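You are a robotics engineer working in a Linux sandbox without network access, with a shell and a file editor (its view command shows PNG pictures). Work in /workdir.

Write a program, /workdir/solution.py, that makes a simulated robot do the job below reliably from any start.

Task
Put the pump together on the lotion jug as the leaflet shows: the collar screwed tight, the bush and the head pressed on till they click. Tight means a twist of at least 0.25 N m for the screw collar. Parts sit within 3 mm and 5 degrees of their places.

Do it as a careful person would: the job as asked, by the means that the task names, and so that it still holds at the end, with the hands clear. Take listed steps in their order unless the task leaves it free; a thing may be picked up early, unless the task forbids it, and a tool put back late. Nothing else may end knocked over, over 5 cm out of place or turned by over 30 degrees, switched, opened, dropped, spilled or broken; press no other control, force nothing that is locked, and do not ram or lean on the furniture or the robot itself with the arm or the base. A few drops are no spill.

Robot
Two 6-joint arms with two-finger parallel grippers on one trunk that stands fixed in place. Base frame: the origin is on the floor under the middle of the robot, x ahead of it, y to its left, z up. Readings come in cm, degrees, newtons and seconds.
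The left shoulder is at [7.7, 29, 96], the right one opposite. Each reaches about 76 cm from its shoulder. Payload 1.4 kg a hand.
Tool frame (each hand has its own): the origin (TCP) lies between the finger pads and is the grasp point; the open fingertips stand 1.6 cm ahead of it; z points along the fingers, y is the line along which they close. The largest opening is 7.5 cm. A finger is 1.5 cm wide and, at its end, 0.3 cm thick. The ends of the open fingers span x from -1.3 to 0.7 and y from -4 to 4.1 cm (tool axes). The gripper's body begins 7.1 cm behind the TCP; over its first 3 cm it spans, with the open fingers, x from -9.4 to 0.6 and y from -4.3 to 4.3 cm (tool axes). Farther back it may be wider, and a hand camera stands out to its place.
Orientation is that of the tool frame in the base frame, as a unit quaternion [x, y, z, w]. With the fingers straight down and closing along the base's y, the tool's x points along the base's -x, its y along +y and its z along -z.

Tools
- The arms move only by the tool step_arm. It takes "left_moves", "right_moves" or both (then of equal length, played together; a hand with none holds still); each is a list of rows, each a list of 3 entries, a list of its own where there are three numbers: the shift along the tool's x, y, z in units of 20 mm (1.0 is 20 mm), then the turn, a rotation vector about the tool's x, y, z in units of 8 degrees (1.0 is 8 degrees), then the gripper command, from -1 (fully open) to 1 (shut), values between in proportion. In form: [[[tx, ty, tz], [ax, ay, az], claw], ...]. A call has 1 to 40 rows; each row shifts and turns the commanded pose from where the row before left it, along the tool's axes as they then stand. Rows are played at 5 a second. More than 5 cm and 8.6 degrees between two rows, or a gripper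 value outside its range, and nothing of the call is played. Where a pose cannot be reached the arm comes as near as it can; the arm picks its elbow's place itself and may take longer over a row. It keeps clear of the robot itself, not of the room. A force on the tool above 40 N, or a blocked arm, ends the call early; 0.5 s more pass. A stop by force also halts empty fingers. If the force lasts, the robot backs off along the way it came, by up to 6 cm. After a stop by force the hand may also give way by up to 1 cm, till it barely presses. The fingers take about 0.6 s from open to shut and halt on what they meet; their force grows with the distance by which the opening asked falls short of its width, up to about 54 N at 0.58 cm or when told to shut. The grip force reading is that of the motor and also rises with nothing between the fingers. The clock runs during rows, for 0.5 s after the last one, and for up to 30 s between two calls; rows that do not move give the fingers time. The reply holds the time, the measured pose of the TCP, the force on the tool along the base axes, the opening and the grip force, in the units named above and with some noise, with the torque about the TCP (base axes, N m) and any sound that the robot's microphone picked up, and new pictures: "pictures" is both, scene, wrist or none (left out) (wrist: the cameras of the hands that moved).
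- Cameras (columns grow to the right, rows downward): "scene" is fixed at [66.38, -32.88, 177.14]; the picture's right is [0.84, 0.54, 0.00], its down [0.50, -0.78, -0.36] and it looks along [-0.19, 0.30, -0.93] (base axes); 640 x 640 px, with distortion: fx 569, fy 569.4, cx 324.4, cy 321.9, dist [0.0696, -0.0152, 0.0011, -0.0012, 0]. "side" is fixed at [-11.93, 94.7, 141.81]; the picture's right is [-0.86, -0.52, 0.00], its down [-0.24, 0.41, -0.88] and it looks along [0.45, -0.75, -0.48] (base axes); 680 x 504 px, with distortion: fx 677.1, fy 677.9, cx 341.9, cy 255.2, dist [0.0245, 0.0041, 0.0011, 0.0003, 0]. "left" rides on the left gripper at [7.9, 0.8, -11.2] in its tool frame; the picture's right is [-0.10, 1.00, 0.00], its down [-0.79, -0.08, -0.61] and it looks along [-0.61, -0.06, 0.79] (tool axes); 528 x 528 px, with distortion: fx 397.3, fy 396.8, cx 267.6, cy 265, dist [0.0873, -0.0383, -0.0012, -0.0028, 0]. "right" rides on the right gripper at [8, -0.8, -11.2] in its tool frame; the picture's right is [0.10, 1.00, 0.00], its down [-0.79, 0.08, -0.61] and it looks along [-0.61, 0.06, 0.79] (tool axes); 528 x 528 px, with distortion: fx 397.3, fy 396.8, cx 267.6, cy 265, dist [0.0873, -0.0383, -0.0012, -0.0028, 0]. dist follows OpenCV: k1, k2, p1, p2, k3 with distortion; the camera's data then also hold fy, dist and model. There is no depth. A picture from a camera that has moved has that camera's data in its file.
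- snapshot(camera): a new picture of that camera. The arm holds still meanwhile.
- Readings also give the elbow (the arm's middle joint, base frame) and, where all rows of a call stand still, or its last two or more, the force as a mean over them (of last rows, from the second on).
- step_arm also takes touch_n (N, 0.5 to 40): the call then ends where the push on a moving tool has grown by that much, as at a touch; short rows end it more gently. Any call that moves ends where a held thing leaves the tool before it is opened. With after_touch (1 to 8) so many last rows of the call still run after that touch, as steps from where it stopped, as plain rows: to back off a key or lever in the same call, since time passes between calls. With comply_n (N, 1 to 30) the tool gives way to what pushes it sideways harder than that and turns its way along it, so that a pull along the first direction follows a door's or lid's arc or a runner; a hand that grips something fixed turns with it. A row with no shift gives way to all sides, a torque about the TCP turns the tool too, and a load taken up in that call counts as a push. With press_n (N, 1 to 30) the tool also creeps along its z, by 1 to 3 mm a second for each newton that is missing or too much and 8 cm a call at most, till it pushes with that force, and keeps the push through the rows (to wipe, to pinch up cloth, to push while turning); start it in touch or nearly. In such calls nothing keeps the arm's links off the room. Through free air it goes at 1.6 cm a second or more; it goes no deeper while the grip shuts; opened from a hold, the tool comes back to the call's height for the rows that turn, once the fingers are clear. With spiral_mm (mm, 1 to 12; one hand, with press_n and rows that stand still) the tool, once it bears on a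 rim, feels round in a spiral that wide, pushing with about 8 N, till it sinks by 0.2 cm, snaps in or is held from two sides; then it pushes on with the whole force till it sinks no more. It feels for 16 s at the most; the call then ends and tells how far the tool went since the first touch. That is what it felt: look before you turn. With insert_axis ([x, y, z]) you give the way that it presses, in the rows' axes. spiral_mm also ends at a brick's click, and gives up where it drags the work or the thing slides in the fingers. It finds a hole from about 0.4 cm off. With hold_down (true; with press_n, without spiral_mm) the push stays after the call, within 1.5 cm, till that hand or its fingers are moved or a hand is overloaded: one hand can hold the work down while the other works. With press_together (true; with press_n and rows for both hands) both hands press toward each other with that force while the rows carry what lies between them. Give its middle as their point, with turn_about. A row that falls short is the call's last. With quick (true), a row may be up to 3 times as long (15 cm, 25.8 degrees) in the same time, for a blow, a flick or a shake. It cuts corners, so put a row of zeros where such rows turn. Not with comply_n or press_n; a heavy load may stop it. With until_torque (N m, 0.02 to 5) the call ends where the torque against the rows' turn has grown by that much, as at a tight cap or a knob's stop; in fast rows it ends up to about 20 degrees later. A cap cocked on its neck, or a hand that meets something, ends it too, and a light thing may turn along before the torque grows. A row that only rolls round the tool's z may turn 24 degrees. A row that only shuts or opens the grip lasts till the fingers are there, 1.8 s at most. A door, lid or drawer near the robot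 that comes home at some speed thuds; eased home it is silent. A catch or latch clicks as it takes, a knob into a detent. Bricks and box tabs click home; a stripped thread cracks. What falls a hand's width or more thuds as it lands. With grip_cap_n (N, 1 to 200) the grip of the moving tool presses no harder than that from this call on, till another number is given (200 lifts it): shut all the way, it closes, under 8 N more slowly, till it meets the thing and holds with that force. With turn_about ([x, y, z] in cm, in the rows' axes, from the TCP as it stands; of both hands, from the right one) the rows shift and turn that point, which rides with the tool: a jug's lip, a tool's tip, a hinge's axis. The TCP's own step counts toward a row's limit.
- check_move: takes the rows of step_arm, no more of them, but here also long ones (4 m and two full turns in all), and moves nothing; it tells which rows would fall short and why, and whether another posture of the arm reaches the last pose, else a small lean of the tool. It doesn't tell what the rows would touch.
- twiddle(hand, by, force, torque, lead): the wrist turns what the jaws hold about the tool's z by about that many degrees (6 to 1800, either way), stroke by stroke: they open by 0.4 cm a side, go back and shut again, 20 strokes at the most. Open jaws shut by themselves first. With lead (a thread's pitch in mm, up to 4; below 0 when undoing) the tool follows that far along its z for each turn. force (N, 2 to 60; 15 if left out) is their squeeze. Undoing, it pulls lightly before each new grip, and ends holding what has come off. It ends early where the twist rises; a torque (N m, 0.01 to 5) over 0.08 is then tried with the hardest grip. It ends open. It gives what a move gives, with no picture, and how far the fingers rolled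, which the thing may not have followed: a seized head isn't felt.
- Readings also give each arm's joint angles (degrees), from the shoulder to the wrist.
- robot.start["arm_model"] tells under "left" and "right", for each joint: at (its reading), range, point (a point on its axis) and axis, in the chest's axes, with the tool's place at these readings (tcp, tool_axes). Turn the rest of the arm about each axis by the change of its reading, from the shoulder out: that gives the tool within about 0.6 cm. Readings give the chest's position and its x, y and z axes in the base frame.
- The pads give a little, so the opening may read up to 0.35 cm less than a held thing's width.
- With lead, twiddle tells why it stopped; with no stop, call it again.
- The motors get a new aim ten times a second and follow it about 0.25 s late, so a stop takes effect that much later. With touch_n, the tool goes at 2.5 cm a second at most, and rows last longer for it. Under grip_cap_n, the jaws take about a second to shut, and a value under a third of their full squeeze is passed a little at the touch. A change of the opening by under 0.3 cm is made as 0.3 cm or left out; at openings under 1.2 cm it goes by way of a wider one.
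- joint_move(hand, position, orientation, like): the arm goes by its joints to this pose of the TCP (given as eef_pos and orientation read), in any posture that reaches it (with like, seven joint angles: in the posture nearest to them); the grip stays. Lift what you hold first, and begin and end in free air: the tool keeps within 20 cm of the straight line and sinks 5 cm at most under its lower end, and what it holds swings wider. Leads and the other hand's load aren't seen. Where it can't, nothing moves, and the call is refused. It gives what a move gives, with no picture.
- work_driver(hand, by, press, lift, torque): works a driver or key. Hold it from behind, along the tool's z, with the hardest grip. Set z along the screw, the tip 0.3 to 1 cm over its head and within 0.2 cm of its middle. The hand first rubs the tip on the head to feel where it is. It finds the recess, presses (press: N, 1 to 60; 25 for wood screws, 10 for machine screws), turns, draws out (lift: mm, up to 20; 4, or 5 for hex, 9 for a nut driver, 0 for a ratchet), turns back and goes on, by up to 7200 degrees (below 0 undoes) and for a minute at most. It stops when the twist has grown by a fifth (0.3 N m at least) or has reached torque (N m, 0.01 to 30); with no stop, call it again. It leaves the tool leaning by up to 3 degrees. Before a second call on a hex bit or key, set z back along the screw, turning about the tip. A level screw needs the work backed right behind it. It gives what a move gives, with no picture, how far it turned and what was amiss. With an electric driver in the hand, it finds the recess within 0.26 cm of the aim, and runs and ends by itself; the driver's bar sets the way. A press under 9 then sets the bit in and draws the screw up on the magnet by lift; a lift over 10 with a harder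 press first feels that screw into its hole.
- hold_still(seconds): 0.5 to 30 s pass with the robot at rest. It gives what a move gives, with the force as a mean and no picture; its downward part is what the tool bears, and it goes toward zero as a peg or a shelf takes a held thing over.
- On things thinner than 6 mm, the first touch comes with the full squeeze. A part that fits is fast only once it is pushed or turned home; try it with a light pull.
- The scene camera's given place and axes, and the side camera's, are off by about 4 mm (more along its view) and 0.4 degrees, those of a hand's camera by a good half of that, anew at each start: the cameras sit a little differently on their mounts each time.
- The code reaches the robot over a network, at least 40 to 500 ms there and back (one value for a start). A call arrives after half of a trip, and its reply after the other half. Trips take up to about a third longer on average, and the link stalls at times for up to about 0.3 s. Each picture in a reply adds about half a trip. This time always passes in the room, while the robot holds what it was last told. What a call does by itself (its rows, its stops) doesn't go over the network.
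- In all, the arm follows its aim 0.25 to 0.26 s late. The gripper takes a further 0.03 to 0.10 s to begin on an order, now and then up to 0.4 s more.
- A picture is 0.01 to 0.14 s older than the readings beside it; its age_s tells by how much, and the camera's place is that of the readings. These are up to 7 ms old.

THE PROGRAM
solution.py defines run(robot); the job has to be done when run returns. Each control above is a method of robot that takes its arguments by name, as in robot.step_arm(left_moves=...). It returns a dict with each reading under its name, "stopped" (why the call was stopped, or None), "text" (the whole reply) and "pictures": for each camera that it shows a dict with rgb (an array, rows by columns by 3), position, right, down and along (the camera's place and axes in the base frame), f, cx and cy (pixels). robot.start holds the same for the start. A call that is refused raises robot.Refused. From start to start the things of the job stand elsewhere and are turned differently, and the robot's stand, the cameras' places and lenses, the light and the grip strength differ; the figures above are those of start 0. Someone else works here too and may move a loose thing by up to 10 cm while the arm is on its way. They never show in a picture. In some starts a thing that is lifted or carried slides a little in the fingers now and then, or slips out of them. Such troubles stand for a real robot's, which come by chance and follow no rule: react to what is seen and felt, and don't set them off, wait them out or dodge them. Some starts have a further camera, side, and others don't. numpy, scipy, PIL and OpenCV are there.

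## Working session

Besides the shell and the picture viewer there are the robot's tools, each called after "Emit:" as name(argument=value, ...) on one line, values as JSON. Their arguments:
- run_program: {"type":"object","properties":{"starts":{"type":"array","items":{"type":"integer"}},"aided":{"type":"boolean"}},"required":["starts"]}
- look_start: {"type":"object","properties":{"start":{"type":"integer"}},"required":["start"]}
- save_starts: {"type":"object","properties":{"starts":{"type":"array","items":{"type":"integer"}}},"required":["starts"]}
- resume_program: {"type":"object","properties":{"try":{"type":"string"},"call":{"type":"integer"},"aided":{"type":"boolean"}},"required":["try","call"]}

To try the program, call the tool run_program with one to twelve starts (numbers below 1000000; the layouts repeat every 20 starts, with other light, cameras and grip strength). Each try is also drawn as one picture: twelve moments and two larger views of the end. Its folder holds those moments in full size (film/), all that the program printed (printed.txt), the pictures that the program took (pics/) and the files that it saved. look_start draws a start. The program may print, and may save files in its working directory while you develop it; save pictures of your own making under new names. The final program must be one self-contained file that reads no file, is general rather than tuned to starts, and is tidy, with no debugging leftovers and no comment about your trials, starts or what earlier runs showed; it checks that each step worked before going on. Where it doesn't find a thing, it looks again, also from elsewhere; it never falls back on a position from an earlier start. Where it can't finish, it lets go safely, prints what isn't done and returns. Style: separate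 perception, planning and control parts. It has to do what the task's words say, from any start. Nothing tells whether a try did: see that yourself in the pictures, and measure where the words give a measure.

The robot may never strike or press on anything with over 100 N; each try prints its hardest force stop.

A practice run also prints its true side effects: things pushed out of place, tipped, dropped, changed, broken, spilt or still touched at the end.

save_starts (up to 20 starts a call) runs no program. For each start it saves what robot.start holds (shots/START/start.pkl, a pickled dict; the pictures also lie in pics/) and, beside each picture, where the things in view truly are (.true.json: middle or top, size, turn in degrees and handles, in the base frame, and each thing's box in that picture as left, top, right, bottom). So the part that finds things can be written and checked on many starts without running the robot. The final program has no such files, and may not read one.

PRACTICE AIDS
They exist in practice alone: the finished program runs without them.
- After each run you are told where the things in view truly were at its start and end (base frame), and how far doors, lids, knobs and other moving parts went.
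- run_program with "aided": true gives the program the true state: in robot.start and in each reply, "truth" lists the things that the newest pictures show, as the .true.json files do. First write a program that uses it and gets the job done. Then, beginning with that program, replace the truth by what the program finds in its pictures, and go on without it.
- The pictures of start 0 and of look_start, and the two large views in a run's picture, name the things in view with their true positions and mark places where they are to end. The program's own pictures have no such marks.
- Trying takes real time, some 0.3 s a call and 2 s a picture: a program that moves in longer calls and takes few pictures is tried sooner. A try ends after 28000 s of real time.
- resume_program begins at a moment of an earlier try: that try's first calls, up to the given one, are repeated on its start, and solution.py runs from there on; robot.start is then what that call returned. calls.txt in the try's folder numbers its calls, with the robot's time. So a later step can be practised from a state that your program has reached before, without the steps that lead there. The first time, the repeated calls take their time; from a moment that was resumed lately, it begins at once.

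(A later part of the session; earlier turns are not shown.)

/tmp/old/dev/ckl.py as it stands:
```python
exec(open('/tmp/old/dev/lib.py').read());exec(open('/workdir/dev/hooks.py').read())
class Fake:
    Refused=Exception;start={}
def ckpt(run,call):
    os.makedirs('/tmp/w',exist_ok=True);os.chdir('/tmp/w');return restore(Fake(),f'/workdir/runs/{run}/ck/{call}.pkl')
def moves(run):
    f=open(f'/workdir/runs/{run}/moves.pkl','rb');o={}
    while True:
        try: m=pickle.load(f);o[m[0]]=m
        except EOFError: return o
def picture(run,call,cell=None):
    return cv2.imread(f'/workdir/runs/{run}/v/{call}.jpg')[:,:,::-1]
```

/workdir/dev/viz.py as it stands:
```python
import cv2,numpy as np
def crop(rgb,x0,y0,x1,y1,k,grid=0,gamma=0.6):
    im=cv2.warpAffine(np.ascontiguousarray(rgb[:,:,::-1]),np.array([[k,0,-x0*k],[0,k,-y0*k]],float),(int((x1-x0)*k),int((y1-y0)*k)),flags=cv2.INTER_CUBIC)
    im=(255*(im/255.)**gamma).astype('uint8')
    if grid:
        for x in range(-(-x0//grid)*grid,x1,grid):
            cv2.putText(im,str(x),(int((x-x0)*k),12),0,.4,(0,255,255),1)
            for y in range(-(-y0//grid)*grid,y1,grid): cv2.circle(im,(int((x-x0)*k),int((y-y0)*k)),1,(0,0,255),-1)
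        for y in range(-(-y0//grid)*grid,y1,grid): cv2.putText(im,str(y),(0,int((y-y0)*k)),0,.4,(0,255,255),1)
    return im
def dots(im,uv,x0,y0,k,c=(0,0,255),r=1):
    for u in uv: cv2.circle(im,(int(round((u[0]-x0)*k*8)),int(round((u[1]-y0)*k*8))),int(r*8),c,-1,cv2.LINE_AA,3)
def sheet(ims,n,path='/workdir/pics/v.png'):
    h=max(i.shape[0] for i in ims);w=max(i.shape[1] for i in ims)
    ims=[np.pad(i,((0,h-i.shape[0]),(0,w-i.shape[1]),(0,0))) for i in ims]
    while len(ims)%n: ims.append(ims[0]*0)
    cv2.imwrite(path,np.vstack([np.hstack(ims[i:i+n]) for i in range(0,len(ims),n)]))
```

```bash
cd /workdir && cat build.py dev/hooks.py dev/ckl.py dev/gaps.py dev/show.py
```

```text
# usage: build.py            -> the final program
#        build.py dev [args of dev_run]   -> with logging hooks
import glob,sys
parts=[open(f).read().strip('\n') for f in ['/workdir/src/_head.py']+sorted(glob.glob('/workdir/src/[a-z]_*.py'))]
text='\n\n\n'.join(parts)+'\n'
if sys.argv[1:2]==['dev']:
    hooks=open('/workdir/dev/hooks.py').read()
    text+="\nimport glob,pickle,json,sys,time,os\nnp.set_printoptions(precision=2,suppress=True,linewidth=200)\n"+hooks
    text+="\ndef run(robot):\n    dev_run(robot%s)\n"%''.join(','+a for a in sys.argv[2:])
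else:
    text=''.join(l for l in text.splitlines(True) if not l.rstrip().endswith('#dev'))
compile(text,'solution.py','exec');open('/workdir/solution.py','w').write(text);print(len(text.splitlines()),'lines')
# development hooks: logging, overlay pictures, checkpoints, truth
exec(open('/workdir/dev/truthy.py').read())
import traceback
class Dev: calls=0; pics=0; out=None; truth={}; t0=time.time(); last=None; raw=False
def log(*a):
    if Dev.out is None: Dev.out=open('log.txt','w')
    print('[%d]'%Dev.calls,*[('%.2f'%x if isinstance(x,(float,np.floating)) else x) for x in a],file=Dev.out,flush=True)
def describe(t):
    if t.hand is None: return 'NONE'
    f=lambda T:'-' if T is None else '%.0f/%.0f'%(heading(np.cross(T[:3,1],UP))/DEG,np.arccos(-T[2,2])/DEG)
    return '%s %s %.1f %s>%s h%.1f w%.1f'%(type(t.target).__name__,t.hand[0],t.cost,f(t.take.tool),f(t.leave.tool),t.leave.height,t.hold.width)
def note_truth(r):
    t=r.get('truth')
    if t is None: return
    for x in (t['things'] if isinstance(t,dict) else t):
        n=short(x)
        if n: Dev.truth[n]=dict(x,call=Dev.calls)
class Proxy:
    def __init__(s,robot): s.r=robot;s.start=robot.start;s.Refused=robot.Refused;s.f=open('replies.txt','w');note_truth(robot.start)
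    def __getattr__(s,k):
        if k.startswith('__'): raise AttributeError(k)
        fn=getattr(s.r,k)
        def call(**kw):
            r=fn(**kw);Dev.calls+=1;note_truth(r)
            if k!='snapshot':
                Dev.last=r
                print('[%d]'%Dev.calls,k,{a:(len(b) if a.endswith('moves') else b) for a,b in kw.items()},r['text'].replace('\n',' | '),file=s.f,flush=True)
                if r.get('stopped'): log('STOPPED',r['stopped'])
                for key in r:
                    if 'sound' in key or 'hear' in key: log('SOUND',r[key])
            return r
        return call
_fit=View.fit
def _dev_fit(self,name,guess=None,covariance=None):
    f=_fit(self,name,guess,covariance)
    self.fits.append((name,f))
    return f
View.fit=_dev_fit
_init=View.__init__
def _dev_init(self,scene,source,data):
    _init(self,scene,source,data);self.fits=[];self.call=Dev.calls
View.__init__=_dev_init
_study=View.study
def _dev_study(self,names):
    self.fits=[];r=_study(self,names);dots_={};txt=[]
    for n,f in self.fits:
        if f.count<8: continue
        txt.append('%s%s %.2f/%.0f/%d'%(n,'' if r.get(n) else ('?' if r.get(n) is None else '!'),f.support,f.surprise,f.count))
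        o=Outline(self.picture,SHAPES[n],f.pose,self.hider([n]));dots_[n]=(r.get(n),o.seen_at(f.pose)[0].astype('f4')) if len(o) else (None,np.zeros((0,2)))
    log('  look',self.source,', '.join(txt))
    os.makedirs('v',exist_ok=True);pickle.dump((self.source,dots_),open('v/%d.pkl'%self.call,'wb'))
    cv2.imwrite('v/%d.jpg'%self.call,self.picture.rgb[:,:,::-1],[1,95])
    return r
View.study=_dev_study
def truth_report(cell,names):
    for n in names:
        t=Dev.truth.get(n)
        if t and cell.scene.knows(n): log('   TRUTH',n,t['centre'],'tilt',t['tilt'],'yaw',t['yaw'],'@',t['call'],'belief-true',true_point(n,cell.scene.pose(n))-t['centre'])
def checkpoint(cell,tag):
    b=cell.scene.belief
    st=dict(calls=Dev.calls,scene={k:v for k,v in cell.scene.__dict__.items() if k not in('belief','arms')},poses=b.poses,parents=b.parents,slots=b.slots,cov=b.covariance,
            arms={h:(a.values,a.reading) for h,a in b.arms.items()},ctl={h:(a.aim,a.claw,a.gripped) for h,a in cell.arms.items()},truth=Dev.truth,start=Dev.start,tag=tag)
    os.makedirs('ck',exist_ok=True);pickle.dump(st,open('ck/%d.pkl'%Dev.calls,'wb'));log('CHECKPOINT',tag,Dev.calls,'real %.0f cpu %.0f'%(time.time()-Dev.t0,time.process_time()))
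def restore(robot,path):
    st=pickle.load(open(path,'rb'));Dev.start=st['start'];px=Proxy(robot);px.start=st['start'];cell=Cell(px);b=cell.scene.belief
    cell.scene.__dict__.update(st['scene']);b.poses,b.parents,b.slots,b.covariance=st['poses'],st['parents'],st['slots'],st['cov']
    for h in HANDS:
        b.arms[h].values=st['arms'][h][0];b.arms[h].read(st['arms'][h][1]);cell.arms[h].aim,cell.arms[h].claw,cell.arms[h].gripped=st['ctl'][h]
    if 'latched' not in st['scene']: cell.scene.latched={'bush'}&set(cell.scene.assembly()) if 'pop' not in cell.scene.sounds else set()
    Dev.calls=st['calls'];Dev.truth=st['truth'];return cell
def begin(robot):
    Dev.start={k:v for k,v in robot.start.items() if k!='truth'};return Cell(Proxy(robot))
_rows=Arm.rows
def _dev_rows(self,w):
    self.dev_goal=(self.model.q.copy(),np.array(w[-1]),self.aim.copy());return _rows(self,w)
Arm.rows=_dev_rows
_play=Arm.play
def _dev_play(self,rows,**o):
    g=self.__dict__.pop('dev_goal',None);r=_play(self,rows,**o)
    if g is not None:
        c=self.model.chain;e=gap(c.pose(g[1]),c.pose(self.model.q))
        if Dev.raw: log('  move',self.hand[0],len(rows),'dq',(g[1]-g[0])/DEG,'err',(self.model.q-g[1])/DEG,'xyz',e[:3],'F',np.array(r[self.hand+'_force']))
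        with open('moves.pkl','ab') as f: pickle.dump((Dev.calls,self.hand,g,self.aim.copy(),self.model.q.copy(),rows,o,r['stopped']),f)
    return r
Arm.play=_dev_play

import builtins
def dev_run(robot,ck=None,first=None,last=None):
    if ck and robot.start['time']>0:
        def far(c):
            st=pickle.load(open('/workdir/runs/%s/ck/%s.pkl'%tuple(c.split(':')[:2]),'rb'))
            return sum(size(st['arms'][h][1][:3,3]-robot.start[h+'_eef_pos']) for h in HANDS)
        c=min(ck.split(','),key=far).split(':');ck='/workdir/runs/%s/ck/%s.pkl'%tuple(c[:2]);first=c[2].replace('_',' ');last=c[3].replace('_',' ') if len(c)>3 else last
    else: ck=None
    cell=restore(robot,ck) if ck else begin(robot);names=list(PARTS);left=names[names.index(first) if first else 0:names.index(last)+1 if last else None]
    try:
        try:
            if not ck: survey(cell);log('KNOWN',[n for n in PARTS if cell.scene.knows(n)]);truth_report(cell,list(PARTS));checkpoint(cell,'survey')
            for n in list(left):
                fit_part(cell,n);left.remove(n);truth_report(cell,[n]);checkpoint(cell,n)
        except (Setback,Impasse) as e: log('GIVE UP',e)
        stand_down(cell)
    except Exception: log('CRASH',traceback.format_exc())
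    log('END',left or 'DONE','real %.0f cpu %.0f'%(time.time()-Dev.t0,time.process_time()),'sim',Dev.last['time'])
_find_part=find_part
def find_part(view,name,**k):
    n=len(view.fits);r=_find_part(view,name,**k);del view.fits[n:]
    if r: log('  found',name,view.scene.pose(name)[:3,3],'tilt %.0f'%(tilt(view.scene.pose(name))/DEG),'support %.2f'%view.supports.get(name,0))
    return r
_find_on_jug=find_on_jug
def find_on_jug(views,name,poses):
    for v in views: v.fits=[]
    r=_find_on_jug(views,name,poses)
    log('  on jug',name,r,[' '.join('%.2f/%d'%(f.support,f.count) for n,f in v.fits[:min(len(poses),12)]) for v in views]);return r
for _n in ('take','put_on','set_down','press_home','screw_tight','search'):
    def _w(f,_n=_n):
        def g(cell,name,*a):
            checkpoint(cell,'before %s %s'%(_n,name));return f(cell,name,*a)
        return g
    globals()[_n]=_w(globals()[_n])
exec(open('/workdir/dev/lib.py').read());exec(open('/workdir/dev/hooks.py').read())
class Fake:
    Refused=Exception;start={}
def ckpt(run,call):
    os.makedirs('/tmp/w',exist_ok=True);os.chdir('/tmp/w');return restore(Fake(),f'/workdir/runs/{run}/ck/{call}.pkl')
def moves(run):
    f=open(f'/workdir/runs/{run}/moves.pkl','rb');o={}
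    while True:
        try: m=pickle.load(f);o[m[0]]=m
        except EOFError: return o
def picture(run,call,cell=None):
    return cv2.imread(f'/workdir/runs/{run}/v/{call}.jpg')[:,:,::-1]
# planner coverage: parts in random resting poses at random places; prints the cases without a plan
exec(open('/workdir/dev/ckl.py').read())
import re
names=[n.replace('_',' ') for n in sys.argv[3:]] or list(PARTS);rng=np.random.default_rng(int(sys.argv[1]));N=int(sys.argv[2])
runs=sorted(os.path.basename(p) for p in glob.glob('/workdir/runs/03[49]_*') if 'END DONE' in open(p+'/log.txt').read())
for name in names:
    out=[]
    for i in range(N):
        run=runs[rng.integers(len(runs))];prev=(['survey']+list(PARTS))[list(PARTS).index(name)]
        ck=int(re.findall(r'CHECKPOINT %s (\d+)'%prev,open(f'/workdir/runs/{run}/log.txt').read())[0])
        s=ckpt(run,ck).scene;s.mishaps.clear();home=s.pose(name);rests=list(resting_poses(name))
        if name!='gasket' and rng.random()<.5: rests=[spin(rng.uniform(0,6.3))@r for r in rests if angle_between(r[2,:3],home[2,:3])<.5] or rests
        for _ in range(200):
            a=rng.uniform(0,2*np.pi);spot=home[:3,3]+rng.uniform(4,10)*np.array([np.cos(a),np.sin(a),0]);spot[2]=s.support(spot)
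            pose=frame(spot)@spin(rng.uniform(0,6.3))@rests[rng.integers(len(rests))]
            if s.lies_level(name,pose) and spot[0]>s.front_edge()+4: break
        s.belief.put(name,pose,doubts(name,.1,1));t0=time.time();t=plan_move(s,name)
        line='%s %s at %s down %s jug %s: %s%s take %.1f %.0fs'%(name,run,pose[:2,3].round(),-pose[2,:3].round(1),s.pose('jug')[:2,3].round(),describe(t),' MAKESHIFT' if t.hand and t.hold.makeshift else '',t.take.cost if t.hand else 0,time.time()-t0)
        out.append(t.cost)
        if t.cost>(16 if name=='gasket' else 11) or t.hold.makeshift: print(line,flush=True)
    print(name,'costs',np.sort(out).round(1),flush=True)
# usage: show.py RUN [-k scale] [-b x0,y0,x1,y1] [-n cols] [-raw] calls...
import sys,glob,pickle;sys.path.insert(0,'/workdir/dev')
from viz import *
a=sys.argv[1:];run=glob.glob('/workdir/runs/*%s'%a.pop(0))[0] if not a[0].startswith('/') else a.pop(0)
k=1.3;b=(130,40,410,330);n=3;raw=False;ims=[]
while a:
    x=a.pop(0)
    if x=='-k': k=float(a.pop(0))
    elif x=='-b': b=tuple(map(int,a.pop(0).split(',')))
    elif x=='-n': n=int(a.pop(0))
    elif x=='-raw': raw=True
    elif x=='-dots': raw=False
    else:
        im=crop(cv2.imread(f'{run}/v/{x}.jpg')[:,:,::-1],*b,k);src,d=pickle.load(open(f'{run}/v/{x}.pkl','rb'))
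        if not raw:
            for nm,(ok,uv) in d.items(): dots(im,uv,b[0],b[1],k,(0,255,0) if ok else (0,255,255) if ok is None else (0,0,255),0.5)
        cv2.putText(im,x+' '+src,(2,12),0,.45,(255,255,255),1);ims.append(im)
sheet(ims,min(n,len(ims)))
```

```bash
cd /workdir && sed -n 355,420p runs/045_start351/log.txt | cut -c1-260; grep -n "^\[51[3-9]\]\|^\[52[0-4]\]" runs/045_start351/replies.txt | cut -c1-900
```

```text
[508]   look right holder? 0.99/0/25, left board 0.83/2/320, leaflet 0.70/10/312, jug 0.69/1/265, barrel? 0.75/0/61, piston 0.62/0/83, bush 0.80/0/180, collar 0.79/0/292, clip 0.83/0/123
[508] miss [0.14 0.01 0.  ] turn 0.68 height -0.00
[511]   look left leaflet 1.00/1/48, barrel 0.87/2/113, piston 0.92/1/79, bush 0.80/2/239, collar 0.77/0/50, clip 0.80/0/299
[512]   look right holder? 1.00/0/25, left board 0.82/0/320, leaflet 0.70/9/313, jug 0.70/1/264, barrel? 0.80/0/62, piston 0.65/1/86, bush 0.81/0/180, collar 0.79/0/293, clip 0.87/0/124
[512] miss [0.08 0.08 0.  ] turn 0.30 height 0.09
[513] down 0 [-0.18 -0.09  0.  ] 1.79 probe 1.80 lean 0.34
[515]   look left leaflet 1.00/4/48, barrel? 0.72/1/46, piston 0.53/2/58, bush 0.76/1/178, collar 0.88/2/150, clip 0.57/1/187, clip 0.78/1/187
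[515] down at 2.08 for 0.15
[516] SETBACK clip the arm has fallen short of a pose
[519] clip OnJug l 3.0 ->-49/86 h0.1 w3.7
[519] CHECKPOINT before put_on clip 519 real 1095 cpu 142
[523]   look left leaflet 1.00/3/36, piston 0.72/7/79, bush 0.72/5/125, clip! 0.04/3/320, clip! 0.08/2/320
[523] SETBACK clip the clip is not in the fingers as it was
[525] clip OnJug l 3.9 ->-49/86 h0.1 w3.7
[525] CHECKPOINT before put_on clip 525 real 1100 cpu 143
[528]   look left leaflet 1.00/0/35, piston 0.71/6/79, bush 0.83/5/123, clip! 0.19/13/320, clip! 0.29/31/230
[528] SETBACK clip the clip is not in the fingers as it was
[530] clip OnTable l 14.5 ->-81/15 h0.3 w3.7
[530] CHECKPOINT before set_down clip 530 real 1105 cpu 145
[533]   look left left board 0.90/6/320, leaflet 1.00/0/21, clip! 0.14/7/320, clip! 0.14/5/320
[535]   look left left board 0.88/6/294, clip! 0.18/4/320, clip! 0.19/5/320
[539]   look left left board 0.85/7/320, leaflet 1.00/0/21, clip! 0.09/7/292, clip! 0.09/6/320
[539] clip OnJug l 5.7 -81/34>-48/60 h0.1 w2.6
[539] CHECKPOINT before take clip 539 real 1115 cpu 148
[542]   look left left board 0.92/2/320, clip! 0.14/11/320, clip! 0.08/9/269
[542] SETBACK clip the clip is not where it was
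[544] CHECKPOINT before search clip 544 real 1119 cpu 149
[546]   look left holder 0.53/0/15, left board 0.82/4/320, leaflet 0.98/2/103
[550]   look left 
[553]   look left holder 0.53/2/320, left board 0.66/11/320, right board 0.69/10/89, leaflet 0.93/6/28, jug? 0.62/1/105
[555]   look left holder 0.74/1/190, left board 0.72/4/320, leaflet? 1.00/0/37, jug? 0.77/0/30
[557]   look left left board 0.81/7/320, leaflet? 1.00/0/24
[559]   look left 
[561]   look left holder 0.78/1/167, left board 0.89/4/177, leaflet 1.00/1/67, jug 0.52/1/271, jug 0.53/4/270, barrel? 0.69/2/50, bush 0.58/3/114, collar 0.75/12/188
[563]   look left left board 0.91/2/320, leaflet 0.99/1/76
[565]   look left left board 0.90/7/320, leaflet 0.92/1/66
[567]   look left 
[569]   look left leaflet 0.99/1/120
[571]   look left left board 0.93/1/91, leaflet 1.00/3/77
[573]   look left left board 1.00/1/54, leaflet 0.60/1/108, leaflet 0.76/3/110
[575]   look left 
[578]   look right right board 0.63/2/268
[580]   look right right board 0.78/2/320, head 0.71/2/168
[582]   look right holder 0.48/1/186, right board 0.74/11/320, jug? 0.53/0/54, head 0.81/0/212
[584]   look right holder 0.74/3/320, left board 0.69/1/249, right board 0.74/3/231, leaflet 0.71/1/54, jug 0.49/1/147, jug 0.60/3/144, collar? 0.72/1/66
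[586]   look right right board 0.85/0/139
[588]   look right right board 0.90/1/245, leaflet? 0.04/0/21, leaflet? 0.51/5/10, head 0.87/3/274
[590]   look right holder 0.73/0/117, right board 0.88/0/239, leaflet 0.64/3/71, head 0.71/3/63
[592]   look right holder 0.68/2/168, left board 0.69/6/124, right board 0.87/0/58, leaflet 0.37/1/151, leaflet 0.74/5/150, jug? 0.44/1/228, jug? 0.44/1/228, barrel? 0.67/2/18, bush? 0.93/4/43, collar 0.63/3/198
[594]   look right right board 0.75/0/23
[596]   look right right board 1.00/1/82
[598]   look right right board 1.00/3/76, leaflet 0.60/1/102
[600]   look right holder 0.92/0/25, leaflet 0.86/2/156, jug 0.65/0/73
[603]   look left left board 0.79/3/320, leaflet 1.00/1/30
[607]   look left 
[610]   look left holder 0.58/1/204, left board 0.66/9/320, leaflet 1.00/0/38, jug 0.54/5/159, jug 0.61/2/162, bush? 0.61/0/9, collar 0.75/3/150
[612]   look left left board 0.76/4/320, leaflet 1.00/0/21
[614]   look left left board 0.92/11/285
[616]   look left 
[618]   look left holder 0.97/4/66, left board 0.82/14/320, leaflet 0.96/2/97, jug 0.48/3/273, jug 0.56/6/319, barrel? 0.73/2/23, bush 0.78/1/82, collar 0.63/6/166
[620]   look left left board 0.88/2/320, leaflet 1.00/1/72
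[622]   look left left board 0.95/1/290, leaflet? 1.00/1/12
[624]   look left 
[626]   look left left board 0.82/1/42, leaflet 1.00/0/86
[628]   look left left board 0.92/0/108, leaflet 0.87/2/76
[630]   look left left board 1.00/1/35, leaflet 0.99/4/47
321:[513] step_arm {'left_moves': 14, 'pictures': 'none', 'touch_n': 10} time: 1133.6 | left_eef_pos: [51.78, -2.81, 93.32] | left_orientation: [0.314, 0.684, -0.248, 0.609] | left_force: [-0.6, -0.8, 2.3] | left_mean force: [-0.54, 0.09, 2.27] | left_ft_torque: [0.03, 0.08, 0.03] | left_grip_width: 2.5 | left_grasp_force: 26.5 | left_joint angles: [31.5, 30.8, 0.0, 117.6, -50.3, 74.8, -4.7] | left_elbow: [19.19, 21.91, 118.7] | right_eef_pos: [44.02, -10.68, 103.01] | right_orientation: [-0.317, 0.911, 0.106, 0.242] | right_force: [-0.7, -0.3, -0.6] | right_mean force: [-0.66, -0.29, -0.07] | right_ft_torque: [-0.04, 0.01, 0.02] | right_grip_width: 4.08 | right_grasp_force: 0.1 | right_joint angles: [24.5, 17.4, 0.0, 75.4, 58.0, 80.8, -11.5] | right_elbow: [15.01, -25.91, 121.21] | left joints allow a turn about the tool's z of: [110.0, -120.0] | chest position: [-0.02, 0.01, 96.02] | c
322:[514] step_arm {'left_moves': 11, 'pictures': 'none', 'touch_n': 10} time: 1136.5 | left_eef_pos: [51.87, -3.27, 93.21] | left_orientation: [0.313, 0.666, -0.252, 0.628] | left_force: [-4.2, 3.5, 6.6] | left_mean force: [-3.91, 4.78, 6.21] | left_ft_torque: [0.06, 0.08, 0.0] | left_grip_width: 2.5 | left_grasp_force: 26.1 | left_joint angles: [31.9, 32.9, 0.0, 118.2, -56.1, 74.9, -4.6] | left_elbow: [19.91, 21.38, 118.2] | right_eef_pos: [44.02, -10.68, 103.01] | right_orientation: [-0.317, 0.911, 0.106, 0.242] | right_force: [-0.7, 0.0, -0.8] | right_mean force: [-0.76, -0.03, -0.2] | right_ft_torque: [-0.05, 0.02, 0.01] | right_grip_width: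 4.08 | right_grasp_force: 0.1 | right_joint angles: [24.5, 17.4, 0.0, 75.4, 58.0, 80.7, -11.4] | right_elbow: [15.01, -25.91, 121.21] | left joints allow a turn about the tool's z of: [110.0, -120.0] | chest position: [-0.04, 0.02, 96.02] | chest
323:[516] step_arm {'left_moves': 3, 'pictures': 'none'} time: 1138.8 | left_eef_pos: [51.95, -3.2, 93.39] | left_orientation: [0.313, 0.664, -0.252, 0.63] | left_force: [-0.6, 0.4, 1.2] | left_mean force: [-0.43, 0.6, 0.56] | left_ft_torque: [0.01, -0.01, 0.03] | left_grip_width: 3.6 | left_grasp_force: 0.0 | left_joint angles: [31.8, 32.8, 0.0, 118.2, -56.3, 74.8, -4.7] | left_elbow: [19.91, 21.38, 118.2] | left hand out of reach, approached as far as the arm can: row 1 (row 1: the arm can't take that pose from this posture; short by 0.0 cm and 3.0 degrees) | right_eef_pos: [44.03, -10.68, 103.01] | right_orientation: [-0.317, 0.911, 0.106, 0.242] | right_force: [-0.6, -0.4, 0.2] | right_mean force: [-0.42, -0.37, -0.33] | right_ft_torque: [-0.11, 0.03, -0.02] | right_grip_width: 4.08 | right_grasp_force: 0.0 | right_joint angles: [24.5, 17.4, 0.0, 75.4, 58.0, 80.7, -11.4] | right_elbo
324:[517] step_arm {'left_moves': 3, 'pictures': 'none'} time: 1140.1 | left_eef_pos: [51.95, -3.2, 93.39] | left_orientation: [0.313, 0.664, -0.251, 0.63] | left_force: [-0.4, 0.2, 0.8] | left_mean force: [-0.69, 0.42, 0.97] | left_ft_torque: [0.0, 0.01, 0.03] | left_grip_width: 3.6 | left_grasp_force: 0.2 | left_joint angles: [31.8, 32.8, 0.0, 118.2, -56.3, 74.8, -4.7] | left_elbow: [19.91, 21.38, 118.2] | right_eef_pos: [44.03, -10.68, 103.01] | right_orientation: [-0.317, 0.911, 0.106, 0.242] | right_force: [-0.8, -1.0, 0.3] | right_mean force: [-0.44, -0.62, -0.08] | right_ft_torque: [-0.04, 0.01, 0.0] | right_grip_width: 4.08 | right_grasp_force: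 0.0 | right_joint angles: [24.5, 17.4, 0.0, 75.4, 57.9, 80.7, -11.4] | right_elbow: [15.01, -25.91, 121.21] | left joints allow a turn about the tool's z of: [110.0, -120.0] | chest position: [-0.02, 0.01, 96.02] | chest axes: [[1.0, 0.0, 
325:[518] step_arm {'left_moves': 8, 'pictures': 'none'} time: 1142.4 | left_eef_pos: [51.59, -3.03, 94.65] | left_orientation: [0.313, 0.662, -0.253, 0.632] | left_force: [0.3, -0.2, -2.5] | left_mean force: [0.07, -0.24, -2.27] | left_ft_torque: [-0.04, -0.04, -0.02] | left_grip_width: 3.6 | left_grasp_force: 0.1 | left_joint angles: [31.8, 30.3, 0.0, 118.9, -54.8, 74.8, -4.7] | left_elbow: [19.0, 21.9, 118.8] | right_eef_pos: [44.03, -10.67, 103.01] | right_orientation: [-0.317, 0.911, 0.106, 0.242] | right_force: [-0.6, -1.8, 0.8] | right_mean force: [-0.41, -0.28, -0.11] | right_ft_torque: [-0.02, 0.03, 0.02] | right_grip_width: 4.08 | right_grasp_force: 0.0 | right_joint angles: [24.5, 17.4, 0.0, 75.3, 57.9, 80.7, -11.4] | right_elbow: [15.01, -25.91, 121.21] | left joints allow a turn about the tool's z of: [110.0, -120.0] | chest position: [-0.02, 0.01, 96.02] | chest axes: [[1.0
326:[519] step_arm {'right_moves': 3, 'pictures': 'none'} time: 1143.7 | left_eef_pos: [51.59, -3.04, 94.66] | left_orientation: [0.313, 0.663, -0.253, 0.632] | left_force: [0.3, 0.6, -3.0] | left_mean force: [-0.07, -0.13, -2.36] | left_ft_torque: [-0.03, -0.06, 0.01] | left_grip_width: 3.6 | left_grasp_force: 0.1 | left_joint angles: [31.8, 30.3, 0.0, 118.9, -54.7, 74.8, -4.7] | left_elbow: [19.0, 21.9, 118.8] | right_eef_pos: [44.08, -10.72, 103.11] | right_orientation: [-0.317, 0.911, 0.106, 0.243] | right_force: [1.9, 1.1, 1.2] | right_mean force: [-0.41, 0.32, -0.5] | right_ft_torque: [0.01, 0.0, 0.03] | right_grip_width: 4.08 | right_grasp_force: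 0.1 | right_joint angles: [24.4, 17.4, 0.0, 75.3, 57.9, 80.8, -11.5] | right_elbow: [15.01, -25.91, 121.21] | right joints allow a turn about the tool's z of: [130.0, -110.0] | chest position: [-0.02, 0.01, 96.02] | chest axes: [[1.0, 0.0
327:[520] step_arm {'right_moves': 17, 'pictures': 'none'} time: 1147.8 | left_eef_pos: [51.6, -3.03, 94.73] | left_orientation: [0.313, 0.663, -0.252, 0.632] | left_force: [0.6, -1.0, -1.6] | left_mean force: [0.32, -0.15, -2.08] | left_ft_torque: [-0.01, -0.04, 0.02] | left_grip_width: 3.6 | left_grasp_force: 0.1 | left_joint angles: [31.8, 30.2, 0.0, 118.8, -54.7, 74.8, -4.7] | left_elbow: [19.0, 21.9, 118.8] | right_eef_pos: [27.81, -43.57, 99.9] | right_orientation: [0.148, 0.987, 0.004, 0.055] | right_force: [0.8, 0.3, 0.5] | right_mean force: [1.18, -0.57, 0.51] | right_ft_torque: [0.0, -0.04, -0.05] | right_grip_width: 4.08 | right_grasp_force: 0.0 | right_joint angles: [-31.3, 0.9, 0.0, 98.6, 74.8, 87.1, -14.2] | right_elbow: [8.11, -31.3, 122.41] | right joints allow a turn about the tool's z of: [140.0, -110.0] | chest position: [-0.02, 0.01, 96.02] | chest axes: [[1.0, 0.0, 0
328:[521] step_arm {'left_moves': 3, 'pictures': 'none'} time: 1149.2 | left_eef_pos: [51.46, -2.75, 96.56] | left_orientation: [0.298, 0.659, -0.269, 0.636] | left_force: [2.2, -1.7, -2.4] | left_mean force: [2.49, -1.97, -1.55] | left_ft_torque: [0.04, -0.07, 0.05] | left_grip_width: 3.6 | left_grasp_force: 0.0 | left_joint angles: [31.3, 27.7, 0.0, 119.3, -54.3, 74.1, -2.2] | left_elbow: [18.2, 22.61, 119.41] | right_eef_pos: [27.81, -43.56, 99.9] | right_orientation: [0.148, 0.987, 0.004, 0.055] | right_force: [-0.3, -1.2, -0.1] | right_mean force: [0.84, -0.38, -0.45] | right_ft_torque: [0.0, -0.06, -0.02] | right_grip_width: 4.08 | right_grasp_force: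 0.0 | right_joint angles: [-31.3, 0.9, 0.0, 98.6, 74.8, 87.1, -14.2] | right_elbow: [8.11, -31.3, 122.41] | left joints allow a turn about the tool's z of: [110.0, -120.0] | chest position: [-0.02, 0.01, 96.02] | chest axes: [[1.0, 0.0
329:[522] step_arm {'right_moves': 18, 'pictures': 'none'} time: 1153.5 | left_eef_pos: [51.45, -2.73, 96.57] | left_orientation: [0.298, 0.659, -0.268, 0.636] | left_force: [2.0, -1.4, -0.9] | left_mean force: [1.82, -1.8, -1.76] | left_ft_torque: [0.03, -0.07, 0.03] | left_grip_width: 3.6 | left_grasp_force: 0.0 | left_joint angles: [31.3, 27.7, 0.0, 119.4, -54.3, 74.1, -2.2] | left_elbow: [18.2, 22.61, 119.41] | right_eef_pos: [43.22, -9.25, 103.11] | right_orientation: [-0.239, 0.935, 0.073, 0.253] | right_force: [-3.6, -2.0, -2.2] | right_mean force: [-3.01, -1.48, -2.19] | right_ft_torque: [-0.03, 0.01, 0.06] | right_grip_width: 4.08 | right_grasp_force: 0.1 | right_joint angles: [28.8, 16.3, 0.0, 76.7, 56.4, 89.1, 0.3] | right_elbow: [14.2, -25.49, 121.29] | right joints allow a turn about the tool's z of: [120.0, -120.0] | chest position: [-0.02, 0.01, 96.02] | chest axes: [[1.0,
330:[524] step_arm {'left_moves': 3, 'pictures': 'none'} time: 1155.5 | left_eef_pos: [51.38, -2.88, 96.57] | left_orientation: [0.298, 0.659, -0.269, 0.636] | left_force: [-0.1, -0.6, -2.2] | left_mean force: [0.97, -0.71, -0.95] | left_ft_torque: [-0.01, -0.02, -0.01] | left_grip_width: 3.6 | left_grasp_force: 0.0 | left_joint angles: [31.4, 27.7, 0.0, 119.3, -54.3, 74.2, -2.2] | left_elbow: [18.2, 22.61, 119.41] | right_eef_pos: [43.24, -9.25, 103.12] | right_orientation: [-0.239, 0.934, 0.074, 0.254] | right_force: [-2.5, -1.4, -0.8] | right_mean force: [-2.71, -1.38, -1.55] | right_ft_torque: [0.0, 0.02, 0.07] | right_grip_width: 4.08 | right_grasp_force: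 0.1 | right_joint angles: [28.7, 16.3, 0.0, 76.7, 56.4, 89.1, 0.3] | right_elbow: [14.2, -25.49, 121.29] | left joints allow a turn about the tool's z of: [110.0, -120.0] | chest position: [-0.02, 0.01, 96.02] | chest axes: [[1.0, 
```

```bash
cd /workdir && python dev/show.py 045_start351 -n 3 -k 1.5 -b 130,60,410,340 430 432 434 443 448 452
```

```text
(no output)
```

View /workdir/pics/v.png

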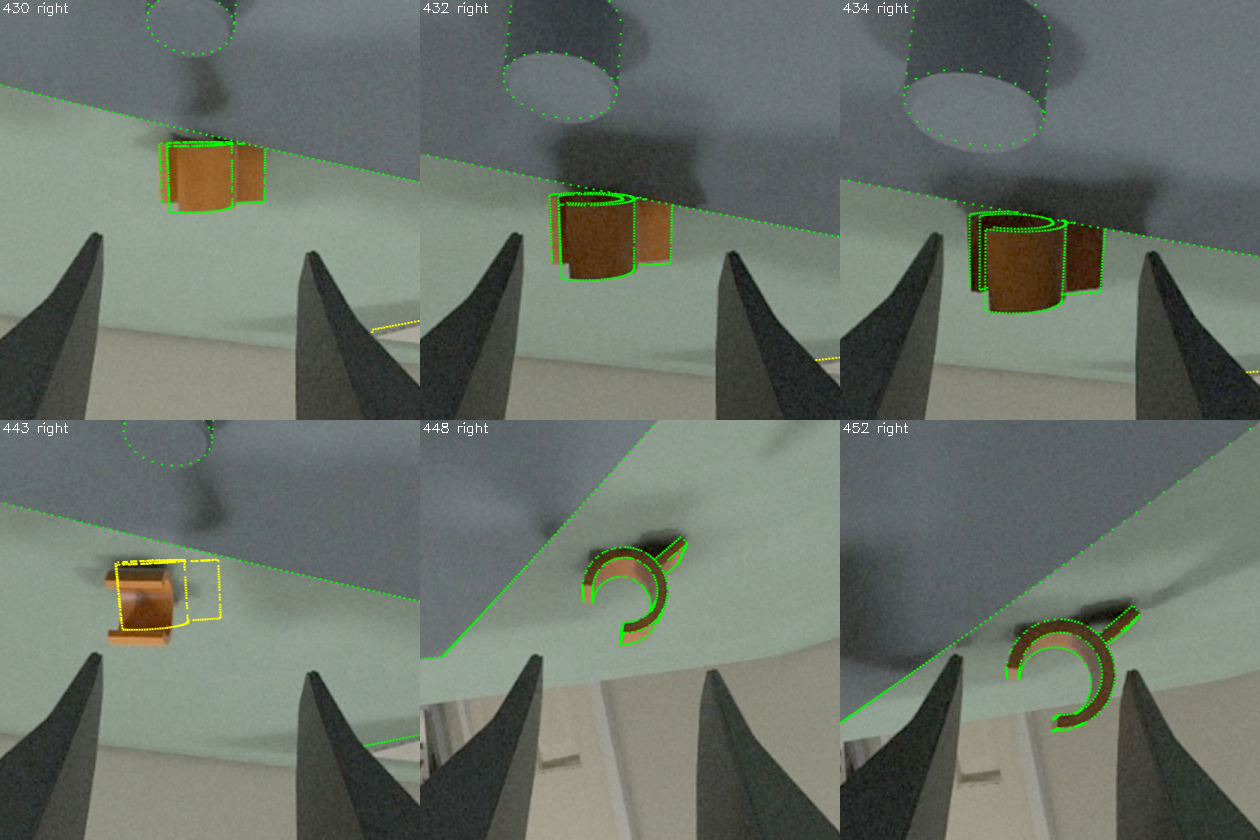

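```bash
cd /workdir && for r in runs/03[0-9]_* runs/04[0-9]_*; do s=${r##*start}; if [ $((s%20)) = 11 -o $((s%20)) = 18 ]; then echo "== $r"; grep -E "clip On|clip NONE|SETBACK clip|found clip|rests clip|END" $r/log.txt | cut -c1-150; fi; done
```

```text
== runs/030_start238
[25]   found clip [ 65.87 -48.66  75.09] tilt 21 support 0.74
[546] clip OnTable r 14.9 21/49>60/20 h0.0 w2.6
[558] clip OnTable r 13.5 ->60/20 h0.0 w2.6
[566] clip OnTable r 12.5 60/51>120/40 h0.0 w2.6
[577] clip OnTable r 10.5 ->120/39 h0.0 w2.6
[585] clip OnJug r 3.0 89/27>-33/30 h0.1 w2.6
[595] clip OnJug r 1.5 ->-33/30 h0.1 w2.6
[618] SETBACK clip the clip met something on its way down
[621] clip OnJug r 2.9 ->-38/28 h0.1 w2.6
[640] SETBACK clip the clip met something on its way down
[643] clip OnJug r 3.8 ->-38/28 h0.1 w2.6
[667] rests clip height -0.00 miss [ 0.06 -0.04  0.  ] turn 0.44
[703] END DONE real 1134 cpu 117 sim 1469.80
== runs/031_start251
[18]   found clip [ 66.19 -35.48  75.12] tilt 18 support 0.65
[443] clip OnTable r 7.4 0/40>-27/40 h0.0 w3.7
[447] SETBACK clip the clip does not lie as it seemed to
[449] clip OnTable r 7.9 -15/40>-49/40 h0.0 w3.9
[454] SETBACK clip the clip does not lie as it seemed to
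[457] clip OnTable r 8.3 15/40>-27/40 h0.0 w3.7
[462] SETBACK clip the clip does not lie as it seemed to
[465] clip OnTable r 8.9 30/50>-37/50 h0.0 w3.3
[475] clip OnTable r 4.1 ->-45/50 h0.0 w2.6
[483] clip OnJug r 1.9 19/35>-3/40 h0.1 w2.6
[486]   found clip [ 43.89 -23.81  75.78] tilt 0 support 0.92
[486] SETBACK clip the clip does not lie as it seemed to
[488] clip OnJug r 1.5 -28/40>12/40 h0.1 w2.6
[498] clip OnJug r 0.3 ->14/41 h0.1 w2.6
[521] rests clip height 0.01 miss [0.01 0.03 0.  ] turn 1.54
[581] END DONE real 2152 cpu 246 sim 1384.40
== runs/031_start258
[15]   found clip [ 66.16 -48.29  75.23] tilt 15 support 0.70
[845] END ['bush', 'collar', 'blue ball', 'clip', 'head'] real 2569 cpu 253 sim 1782.40
== runs/033_start258
[768] END ['bush'] real 676 cpu 39 sim 1328.00
== runs/034_start271
[17]   found clip [ 66.61 -35.72  75.45] tilt 22 support 0.64
[400] clip OnTable r 7.1 0/40>-28/40 h0.0 w3.7
[410] SETBACK clip the fingers did not shut on the clip
[414] clip OnTable r 8.0 0/40>-28/40 h0.0 w3.7
[416]   found clip [ 68.71 -35.32  75.3 ] tilt 90 support 0.90
[416] SETBACK clip the clip does not lie as it seemed to
[418] clip OnTable r 20.7 -30/40>83/40 h0.0 w3.9
[427] SETBACK clip the fingers did not shut on the clip
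[431] clip OnTable r 21.6 -30/40>83/40 h0.0 w3.9
[435]   found clip [ 70.92 -36.63  75.27] tilt 90 support 0.73
[435] SETBACK clip the clip does not lie as it seemed to
[437] clip OnTable r 16.6 15/50>65/50 h0.0 w3.8
[448] clip OnTable r 4.7 ->-98/31 h0.3 w2.6
[456] clip OnJug r 3.0 66/48>28/40 h0.1 w2.6
[460]   found clip [ 40.53 -22.57  75.77] tilt 0 support 0.66
[460] SETBACK clip the clip does not lie as it seemed to
[462] clip OnJug r 2.0 36/40>-2/40 h0.1 w2.6
[473] clip OnJug r 0.4 ->-2/40 h0.1 w2.6
[496] rests clip height 0.03 miss [ 0.07 -0.05  0.  ] turn 0.65
[561] END DONE real 970 cpu 134 sim 1175.50
== runs/034_start278
[25]   found clip [ 65.79 -48.45  75.12] tilt 22 support 0.79
[375] clip OnTable r 4.7 -7/39>51/39 h0.0 w2.6
[387] clip OnTable r 3.4 ->50/38 h0.0 w2.6
[395] clip OnTable r 5.8 62/4>84/4 h0.0 w2.6
[398]   found clip [ 42.65 -31.31  75.78] tilt 0 support 0.85
[398] SETBACK clip the clip does not lie as it seemed to
[400] clip OnJug r 1.4 -70/30>28/30 h0.1 w2.6
[412] clip OnJug r 0.1 ->28/29 h0.1 w2.6
[427] rests clip height -0.03 miss [-0.09 -0.02  0.  ] turn 1.79
[466] END DONE real 801 cpu 93 sim 949.00
== runs/039_start291
[17]   found clip [ 67.17 -35.87  75.33] tilt 22 support 0.71
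[417] clip OnTable r 12.9 41/54>-46/54 h0.0 w2.6
[427] SETBACK clip the fingers did not shut on the clip
[431] clip OnTable r 8.1 15/40>-25/40 h0.0 w3.5
[434]   found clip [ 69.28 -34.45  75.29] tilt 90 support 0.82
[434] SETBACK clip the clip does not lie as it seemed to
[436] clip OnTable r 29.6 -6/42>-61/42 h0.3 w2.6
[446] clip OnTable r 18.6 ->-61/43 h0.0 w2.6
[454] clip OnTable l 16.0 -61/51>-61/52 h0.3 w2.6
[467] clip OnTable l 10.6 ->-60/52 h0.3 w2.6
[475] clip OnJug l 5.2 -61/19>-48/80 h0.1 w2.6
[486] clip OnJug l 1.7 ->-48/80 h0.1 w2.6
[505] rests clip height 0.01 miss [-0.04  0.04  0.  ] turn 1.05
[577] END DONE real 984 cpu 153 sim 1229.80
== runs/042_start311
[16]   found clip [ 66.22 -35.94  75.5 ] tilt 28 support 0.79
[687] END ['blue ball', 'clip', 'head'] real 1121 cpu 150 sim 1514.40
== runs/042_start318
[15]   found clip [ 65.95 -48.59  75.32] tilt 16 support 0.59
[387] clip OnTable r 4.8 11/44>66/44 h0.0 w2.6
[391]   found clip [ 66.13 -48.41  75.27] tilt 22 support 0.92
[391] SETBACK clip the clip does not lie as it seemed to
[393] clip OnTable r 5.3 -7/39>51/39 h0.0 w2.6
[404] clip OnTable r 3.3 ->54/38 h0.0 w2.6
[412] clip OnTable r 7.5 -116/4>-16/4 h0.0 w2.6
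[416]   found clip [ 44.81 -31.61  75.78] tilt 0 support 0.87
[416] SETBACK clip the clip does not lie as it seemed to
[418] clip OnJug r 1.4 -70/30>28/30 h0.1 w2.6
[429] clip OnJug r 0.1 ->28/30 h0.1 w2.6
[444] rests clip height -0.03 miss [-0.   -0.07  0.  ] turn 3.49
[479] END DONE real 964 cpu 106 sim 1014.60
== runs/043_start318
[444] rests clip height -0.03 miss [-0.   -0.07  0.  ] turn 3.49
[444] SETBACK clip the clip does not sit right
[446] clip OnJug r 0.9 16/29>13/30 h0.1 w2.6
[457] clip OnJug r 0.1 ->12/30 h0.1 w2.6
[476] rests clip height -0.02 miss [-0.06 -0.01  0.  ] turn 0.39
[523] END DONE real 469 cpu 13 sim 1082.80
== runs/044_start331
[17]   found clip [ 66.48 -35.85  75.44] tilt 20 support 0.64
[418] clip OnTable r 8.2 -0/40>-28/42 h0.0 w3.7
[429] clip OnTable r 3.5 ->-28/43 h0.0 w3.4
[437] clip OnTable r 7.4 12/15>-25/20 h0.0 w2.6
[440]   found clip [ 43.53 -24.35  75.78] tilt 0 support 0.84
[440] SETBACK clip the clip does not lie as it seemed to
[442] clip OnJug r 1.7 56/40>-2/40 h0.1 w2.6
[453] clip OnJug r 0.4 ->-0/39 h0.1 w2.6
[472] rests clip height 0.01 miss [-0.12 -0.04  0.  ] turn 1.62
[746] END DONE real 1331 cpu 228 sim 1661.40
== runs/045_start338
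[15]   found clip [ 66.32 -48.6   75.11] tilt 21 support 0.76
[435] clip OnTable r 4.7 -6/38>51/38 h0.0 w2.6
[447] clip OnTable r 3.3 ->52/37 h0.0 w2.6
[455] clip OnJug r 3.4 -73/51>28/30 h0.1 w2.6
[458]   found clip [ 44.21 -31.39  75.77] tilt 0 support 0.77
[458] SETBACK clip the clip does not lie as it seemed to
[461] clip OnJug r 1.7 -69/30>28/30 h0.1 w2.6
[472] clip OnJug r 0.1 ->29/30 h0.1 w2.6
[495] rests clip height -0.01 miss [0.01 0.04 0.  ] turn 0.64
[534] END DONE real 1127 cpu 107 sim 1299.70
== runs/045_start351
[21]   found clip [ 67.54 -35.6   75.25] tilt 30 support 0.87
[426] clip OnTable r 7.8 15/40>-44/41 h0.0 w3.5
[436] SETBACK clip the fingers did not shut on the clip
[440] clip OnTable r 8.7 15/40>-42/41 h0.0 w3.6
[443]   found clip [ 69.41 -36.19  75.28] tilt 90 support 0.76
[443] SETBACK clip the clip does not lie as it seemed to
[445] clip OnTable r 28.8 -65/52>-61/52 h0.3 w2.6
[456] clip OnTable r 19.0 ->-60/53 h0.0 w2.6
[464] clip OnTable l 15.8 -62/53>-61/52 h0.3 w2.6
[477] clip OnTable l 11.5 ->-60/52 h0.6 w2.6
[485] clip OnJug l 5.0 -60/19>-48/80 h0.1 w2.6
[496] clip OnJug l 1.7 ->-49/80 h0.1 w2.6
[516] SETBACK clip the arm has fallen short of a pose
[519] clip OnJug l 3.0 ->-49/86 h0.1 w3.7
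[523] SETBACK clip the clip is not in the fingers as it was
[525] clip OnJug l 3.9 ->-49/86 h0.1 w3.7
[528] SETBACK clip the clip is not in the fingers as it was
[530] clip OnTable l 14.5 ->-81/15 h0.3 w3.7
[539] clip OnJug l 5.7 -81/34>-48/60 h0.1 w2.6
[542] SETBACK clip the clip is not where it was
[718] END ['clip', 'head'] real 1258 cpu 171 sim 1533.00
```

```bash
cd /workdir && for r in runs/034_* runs/039_* runs/042_* runs/044_* runs/045_*; do s=${r##*start}; echo "$r L$((s%20)) $(grep -E "clip OnJug . [0-9.]+ ->" $r/log.txt | awk '{print $4,$5,$6}' | tr '\n' ';') || $(grep -E "head OnJug . [0-9.]+ ->" $r/log.txt | awk '{print $4,$5,$6,$8}' | tr '\n' ';') pecks $(awk '/head OnJug . [0-9.]+ ->/{f=1} f&&/\] down [0-9]/{n++} END{print n}' $r/log.txt)"; done | sort -k2,2V
```

```text
runs/034_start260 L0 r 0.2 ->-3/30; || r 0.1 ->12/30 w3.7; pecks 1
runs/042_start300 L0 r 0.2 ->-2/29; || r 0.1 ->11/31 w3.8; pecks 1
runs/045_start340 L0 r 0.3 ->-4/30; || r 0.1 ->12/30 w3.7; pecks 1
runs/034_start261 L1 r 0.1 ->28/30; || r 0.2 ->29/30 w3.8; pecks 1
runs/039_start281 L1  ||  pecks 
runs/042_start301 L1 r 0.2 ->28/29; || r 0.1 ->30/30 w3.8; pecks 1
runs/042_start321 L1 r 0.1 ->29/30; || r 0.2 ->29/30 w3.7; pecks 1
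runs/045_start341 L1 r 0.2 ->27/30; || r 0.2 ->29/30 w3.8; pecks 1
runs/039_start282 L2 r 0.0 ->28/19;r 0.9 ->28/20;r 1.8 ->27/20; || r 2.6 ->163/20 w3.8; pecks 3
runs/042_start322 L2 r 0.0 ->27/19; || r 2.6 ->162/21 w3.8; pecks 1
runs/045_start342 L2 r 0.0 ->27/20; || r 2.5 ->162/21 w3.8; pecks 1
runs/039_start283 L3 r 0.3 ->-2/30;r 1.2 ->-2/29; || r 0.6 ->-2/27 w3.8; pecks 1
runs/044_start323 L3 r 0.3 ->-2/30; || r 0.3 ->-2/30 w3.8; pecks 1
runs/039_start284 L4 r 0.2 ->13/40; || l 0.3 ->-2/41 w3.8;l 1.4 ->-2/49 w3.8; pecks 2
runs/044_start324 L4 r 0.3 ->10/40; || l 0.3 ->-3/40 w3.8; pecks 2
runs/034_start265 L5 l 0.1 ->-3/29; || r 0.5 ->12/31 w3.8; pecks 1
runs/042_start305 L5 l 0.4 ->-4/29; || r 0.4 ->11/30 w3.8; pecks 1
runs/044_start325 L5 l 0.1 ->-3/29; || r 0.4 ->11/29 w3.8; pecks 1
runs/034_start266 L6 r 0.1 ->28/20; || r 0.1 ->13/20 w3.8; pecks 1
runs/042_start306 L6 r 0.0 ->27/20; || r 0.1 ->12/19 w3.8; pecks 1
runs/044_start326 L6 r 0.0 ->29/20;r 0.1 ->12/19; || r 0.1 ->11/20 w3.8; pecks 1
runs/034_start267 L7 r 0.2 ->-2/19; || r 0.1 ->28/20 w3.8; pecks 1
runs/042_start307 L7 r 0.2 ->-2/19;r 0.8 ->13/19; || r 0.1 ->29/19 w3.7; pecks 1
runs/044_start327 L7 r 0.2 ->-4/19; || r 0.0 ->28/20 w3.8; pecks 1
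runs/034_start268 L8 r 0.2 ->29/40; || r 0.2 ->41/39 w3.8; pecks 2
runs/042_start308 L8 r 0.2 ->27/40; || r 0.2 ->40/38 w3.8; pecks 2
runs/044_start328 L8 r 0.2 ->29/40; || r 0.2 ->40/39 w3.8;r 1.1 ->40/39 w3.8; pecks 2
runs/045_start348 L8 r 0.2 ->28/40; || r 0.2 ->40/40 w3.8; pecks 1
runs/034_start269 L9 r 0.1 ->29/30; || r 0.1 ->14/29 w3.8; pecks 1
runs/039_start289 L9 r 0.1 ->28/30; || r 0.1 ->13/31 w3.8; pecks 1
runs/044_start329 L9 r 0.1 ->30/30; || r 0.1 ->13/30 w3.8; pecks 1
runs/039_start290 L10 r 0.2 ->12/9; || r 0.0 ->42/19 w3.8; pecks 1
runs/044_start330 L10 r 0.1 ->12/9; || r 0.1 ->42/10 w3.8; pecks 1
runs/034_start271 L11 r 0.4 ->-2/40; || r 0.3 ->12/41 w3.7; pecks 1
runs/039_start291 L11 l 1.7 ->-48/80; || r 0.3 ->11/40 w3.7; pecks 2
runs/042_start311 L11  ||  pecks 
runs/044_start331 L11 r 0.4 ->-0/39; || r 0.3 ->13/40 w3.8;r 1.4 ->9/57 w3.7;r 2.4 ->8/62 w3.7;l 0.4 ->-49/40 w3.8; pecks 10
runs/045_start351 L11 l 1.7 ->-49/80;l 3.0 ->-49/86;l 3.9 ->-49/86; ||  pecks 
runs/034_start272 L12 r 0.2 ->28/19; || r 0.2 ->42/20 w3.8; pecks 1
runs/039_start292 L12 r 0.1 ->28/20; || r 0.2 ->41/20 w3.8; pecks 1
runs/044_start332 L12 r 0.2 ->29/19; || r 0.2 ->41/20 w3.8; pecks 1
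runs/042_start313 L13 l 0.3 ->-3/39; || l 0.3 ->-2/40 w3.8; pecks 1
runs/044_start333 L13 l 0.3 ->-4/39; || r 0.5 ->42/30 w3.8; pecks 1
runs/045_start353 L13 l 0.4 ->-5/40; || r 0.4 ->43/29 w3.8; pecks 1
runs/039_start294 L14 r 1.3 ->29/10; || r 2.9 ->150/22 w3.8; pecks 1
runs/044_start334 L14 r 1.7 ->31/9; || r 3.0 ->150/21 w3.8; pecks 1
runs/045_start354 L14 r 1.3 ->31/10; || r 2.9 ->151/20 w3.8;r 3.8 ->152/20 w3.8;r 4.7 ->152/20 w3.8; pecks 15
runs/034_start275 L15 r 0.9 ->-32/20; || r 0.2 ->-3/20 w3.8; pecks 1
runs/039_start295 L15 r 1.1 ->-34/20; || r 0.2 ->-0/20 w3.8; pecks 1
runs/045_start335 L15 r 0.9 ->-32/20; || r 0.1 ->-2/20 w3.8; pecks 1
runs/042_start316 L16 r 0.2 ->-3/19; || r 0.0 ->42/19 w3.8; pecks 1
runs/045_start336 L16 r 0.1 ->-2/20; || r 0.0 ->41/20 w3.8; pecks 1
runs/039_start297 L17 r 3.0 ->162/20; || r 0.2 ->11/31 w3.8; pecks 1
runs/045_start337 L17 r 3.0 ->162/20; || r 0.2 ->11/30 w3.8; pecks 1
runs/034_start278 L18 r 0.1 ->28/29; || r 0.1 ->29/30 w3.8; pecks 1
runs/042_start318 L18 r 0.1 ->28/30; || r 0.1 ->28/30 w3.8; pecks 1
runs/045_start338 L18 r 0.1 ->29/30; || r 0.1 ->29/30 w3.8; pecks 1
runs/034_start279 L19 r 0.2 ->-2/30; || r 0.2 ->11/39 w3.8; pecks 1
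runs/039_start299 L19 r 0.2 ->-2/30; || r 0.2 ->11/39 w3.8; pecks 1
runs/045_start339 L19 r 0.2 ->-3/31; || r 0.2 ->12/39 w3.8; pecks 1
```

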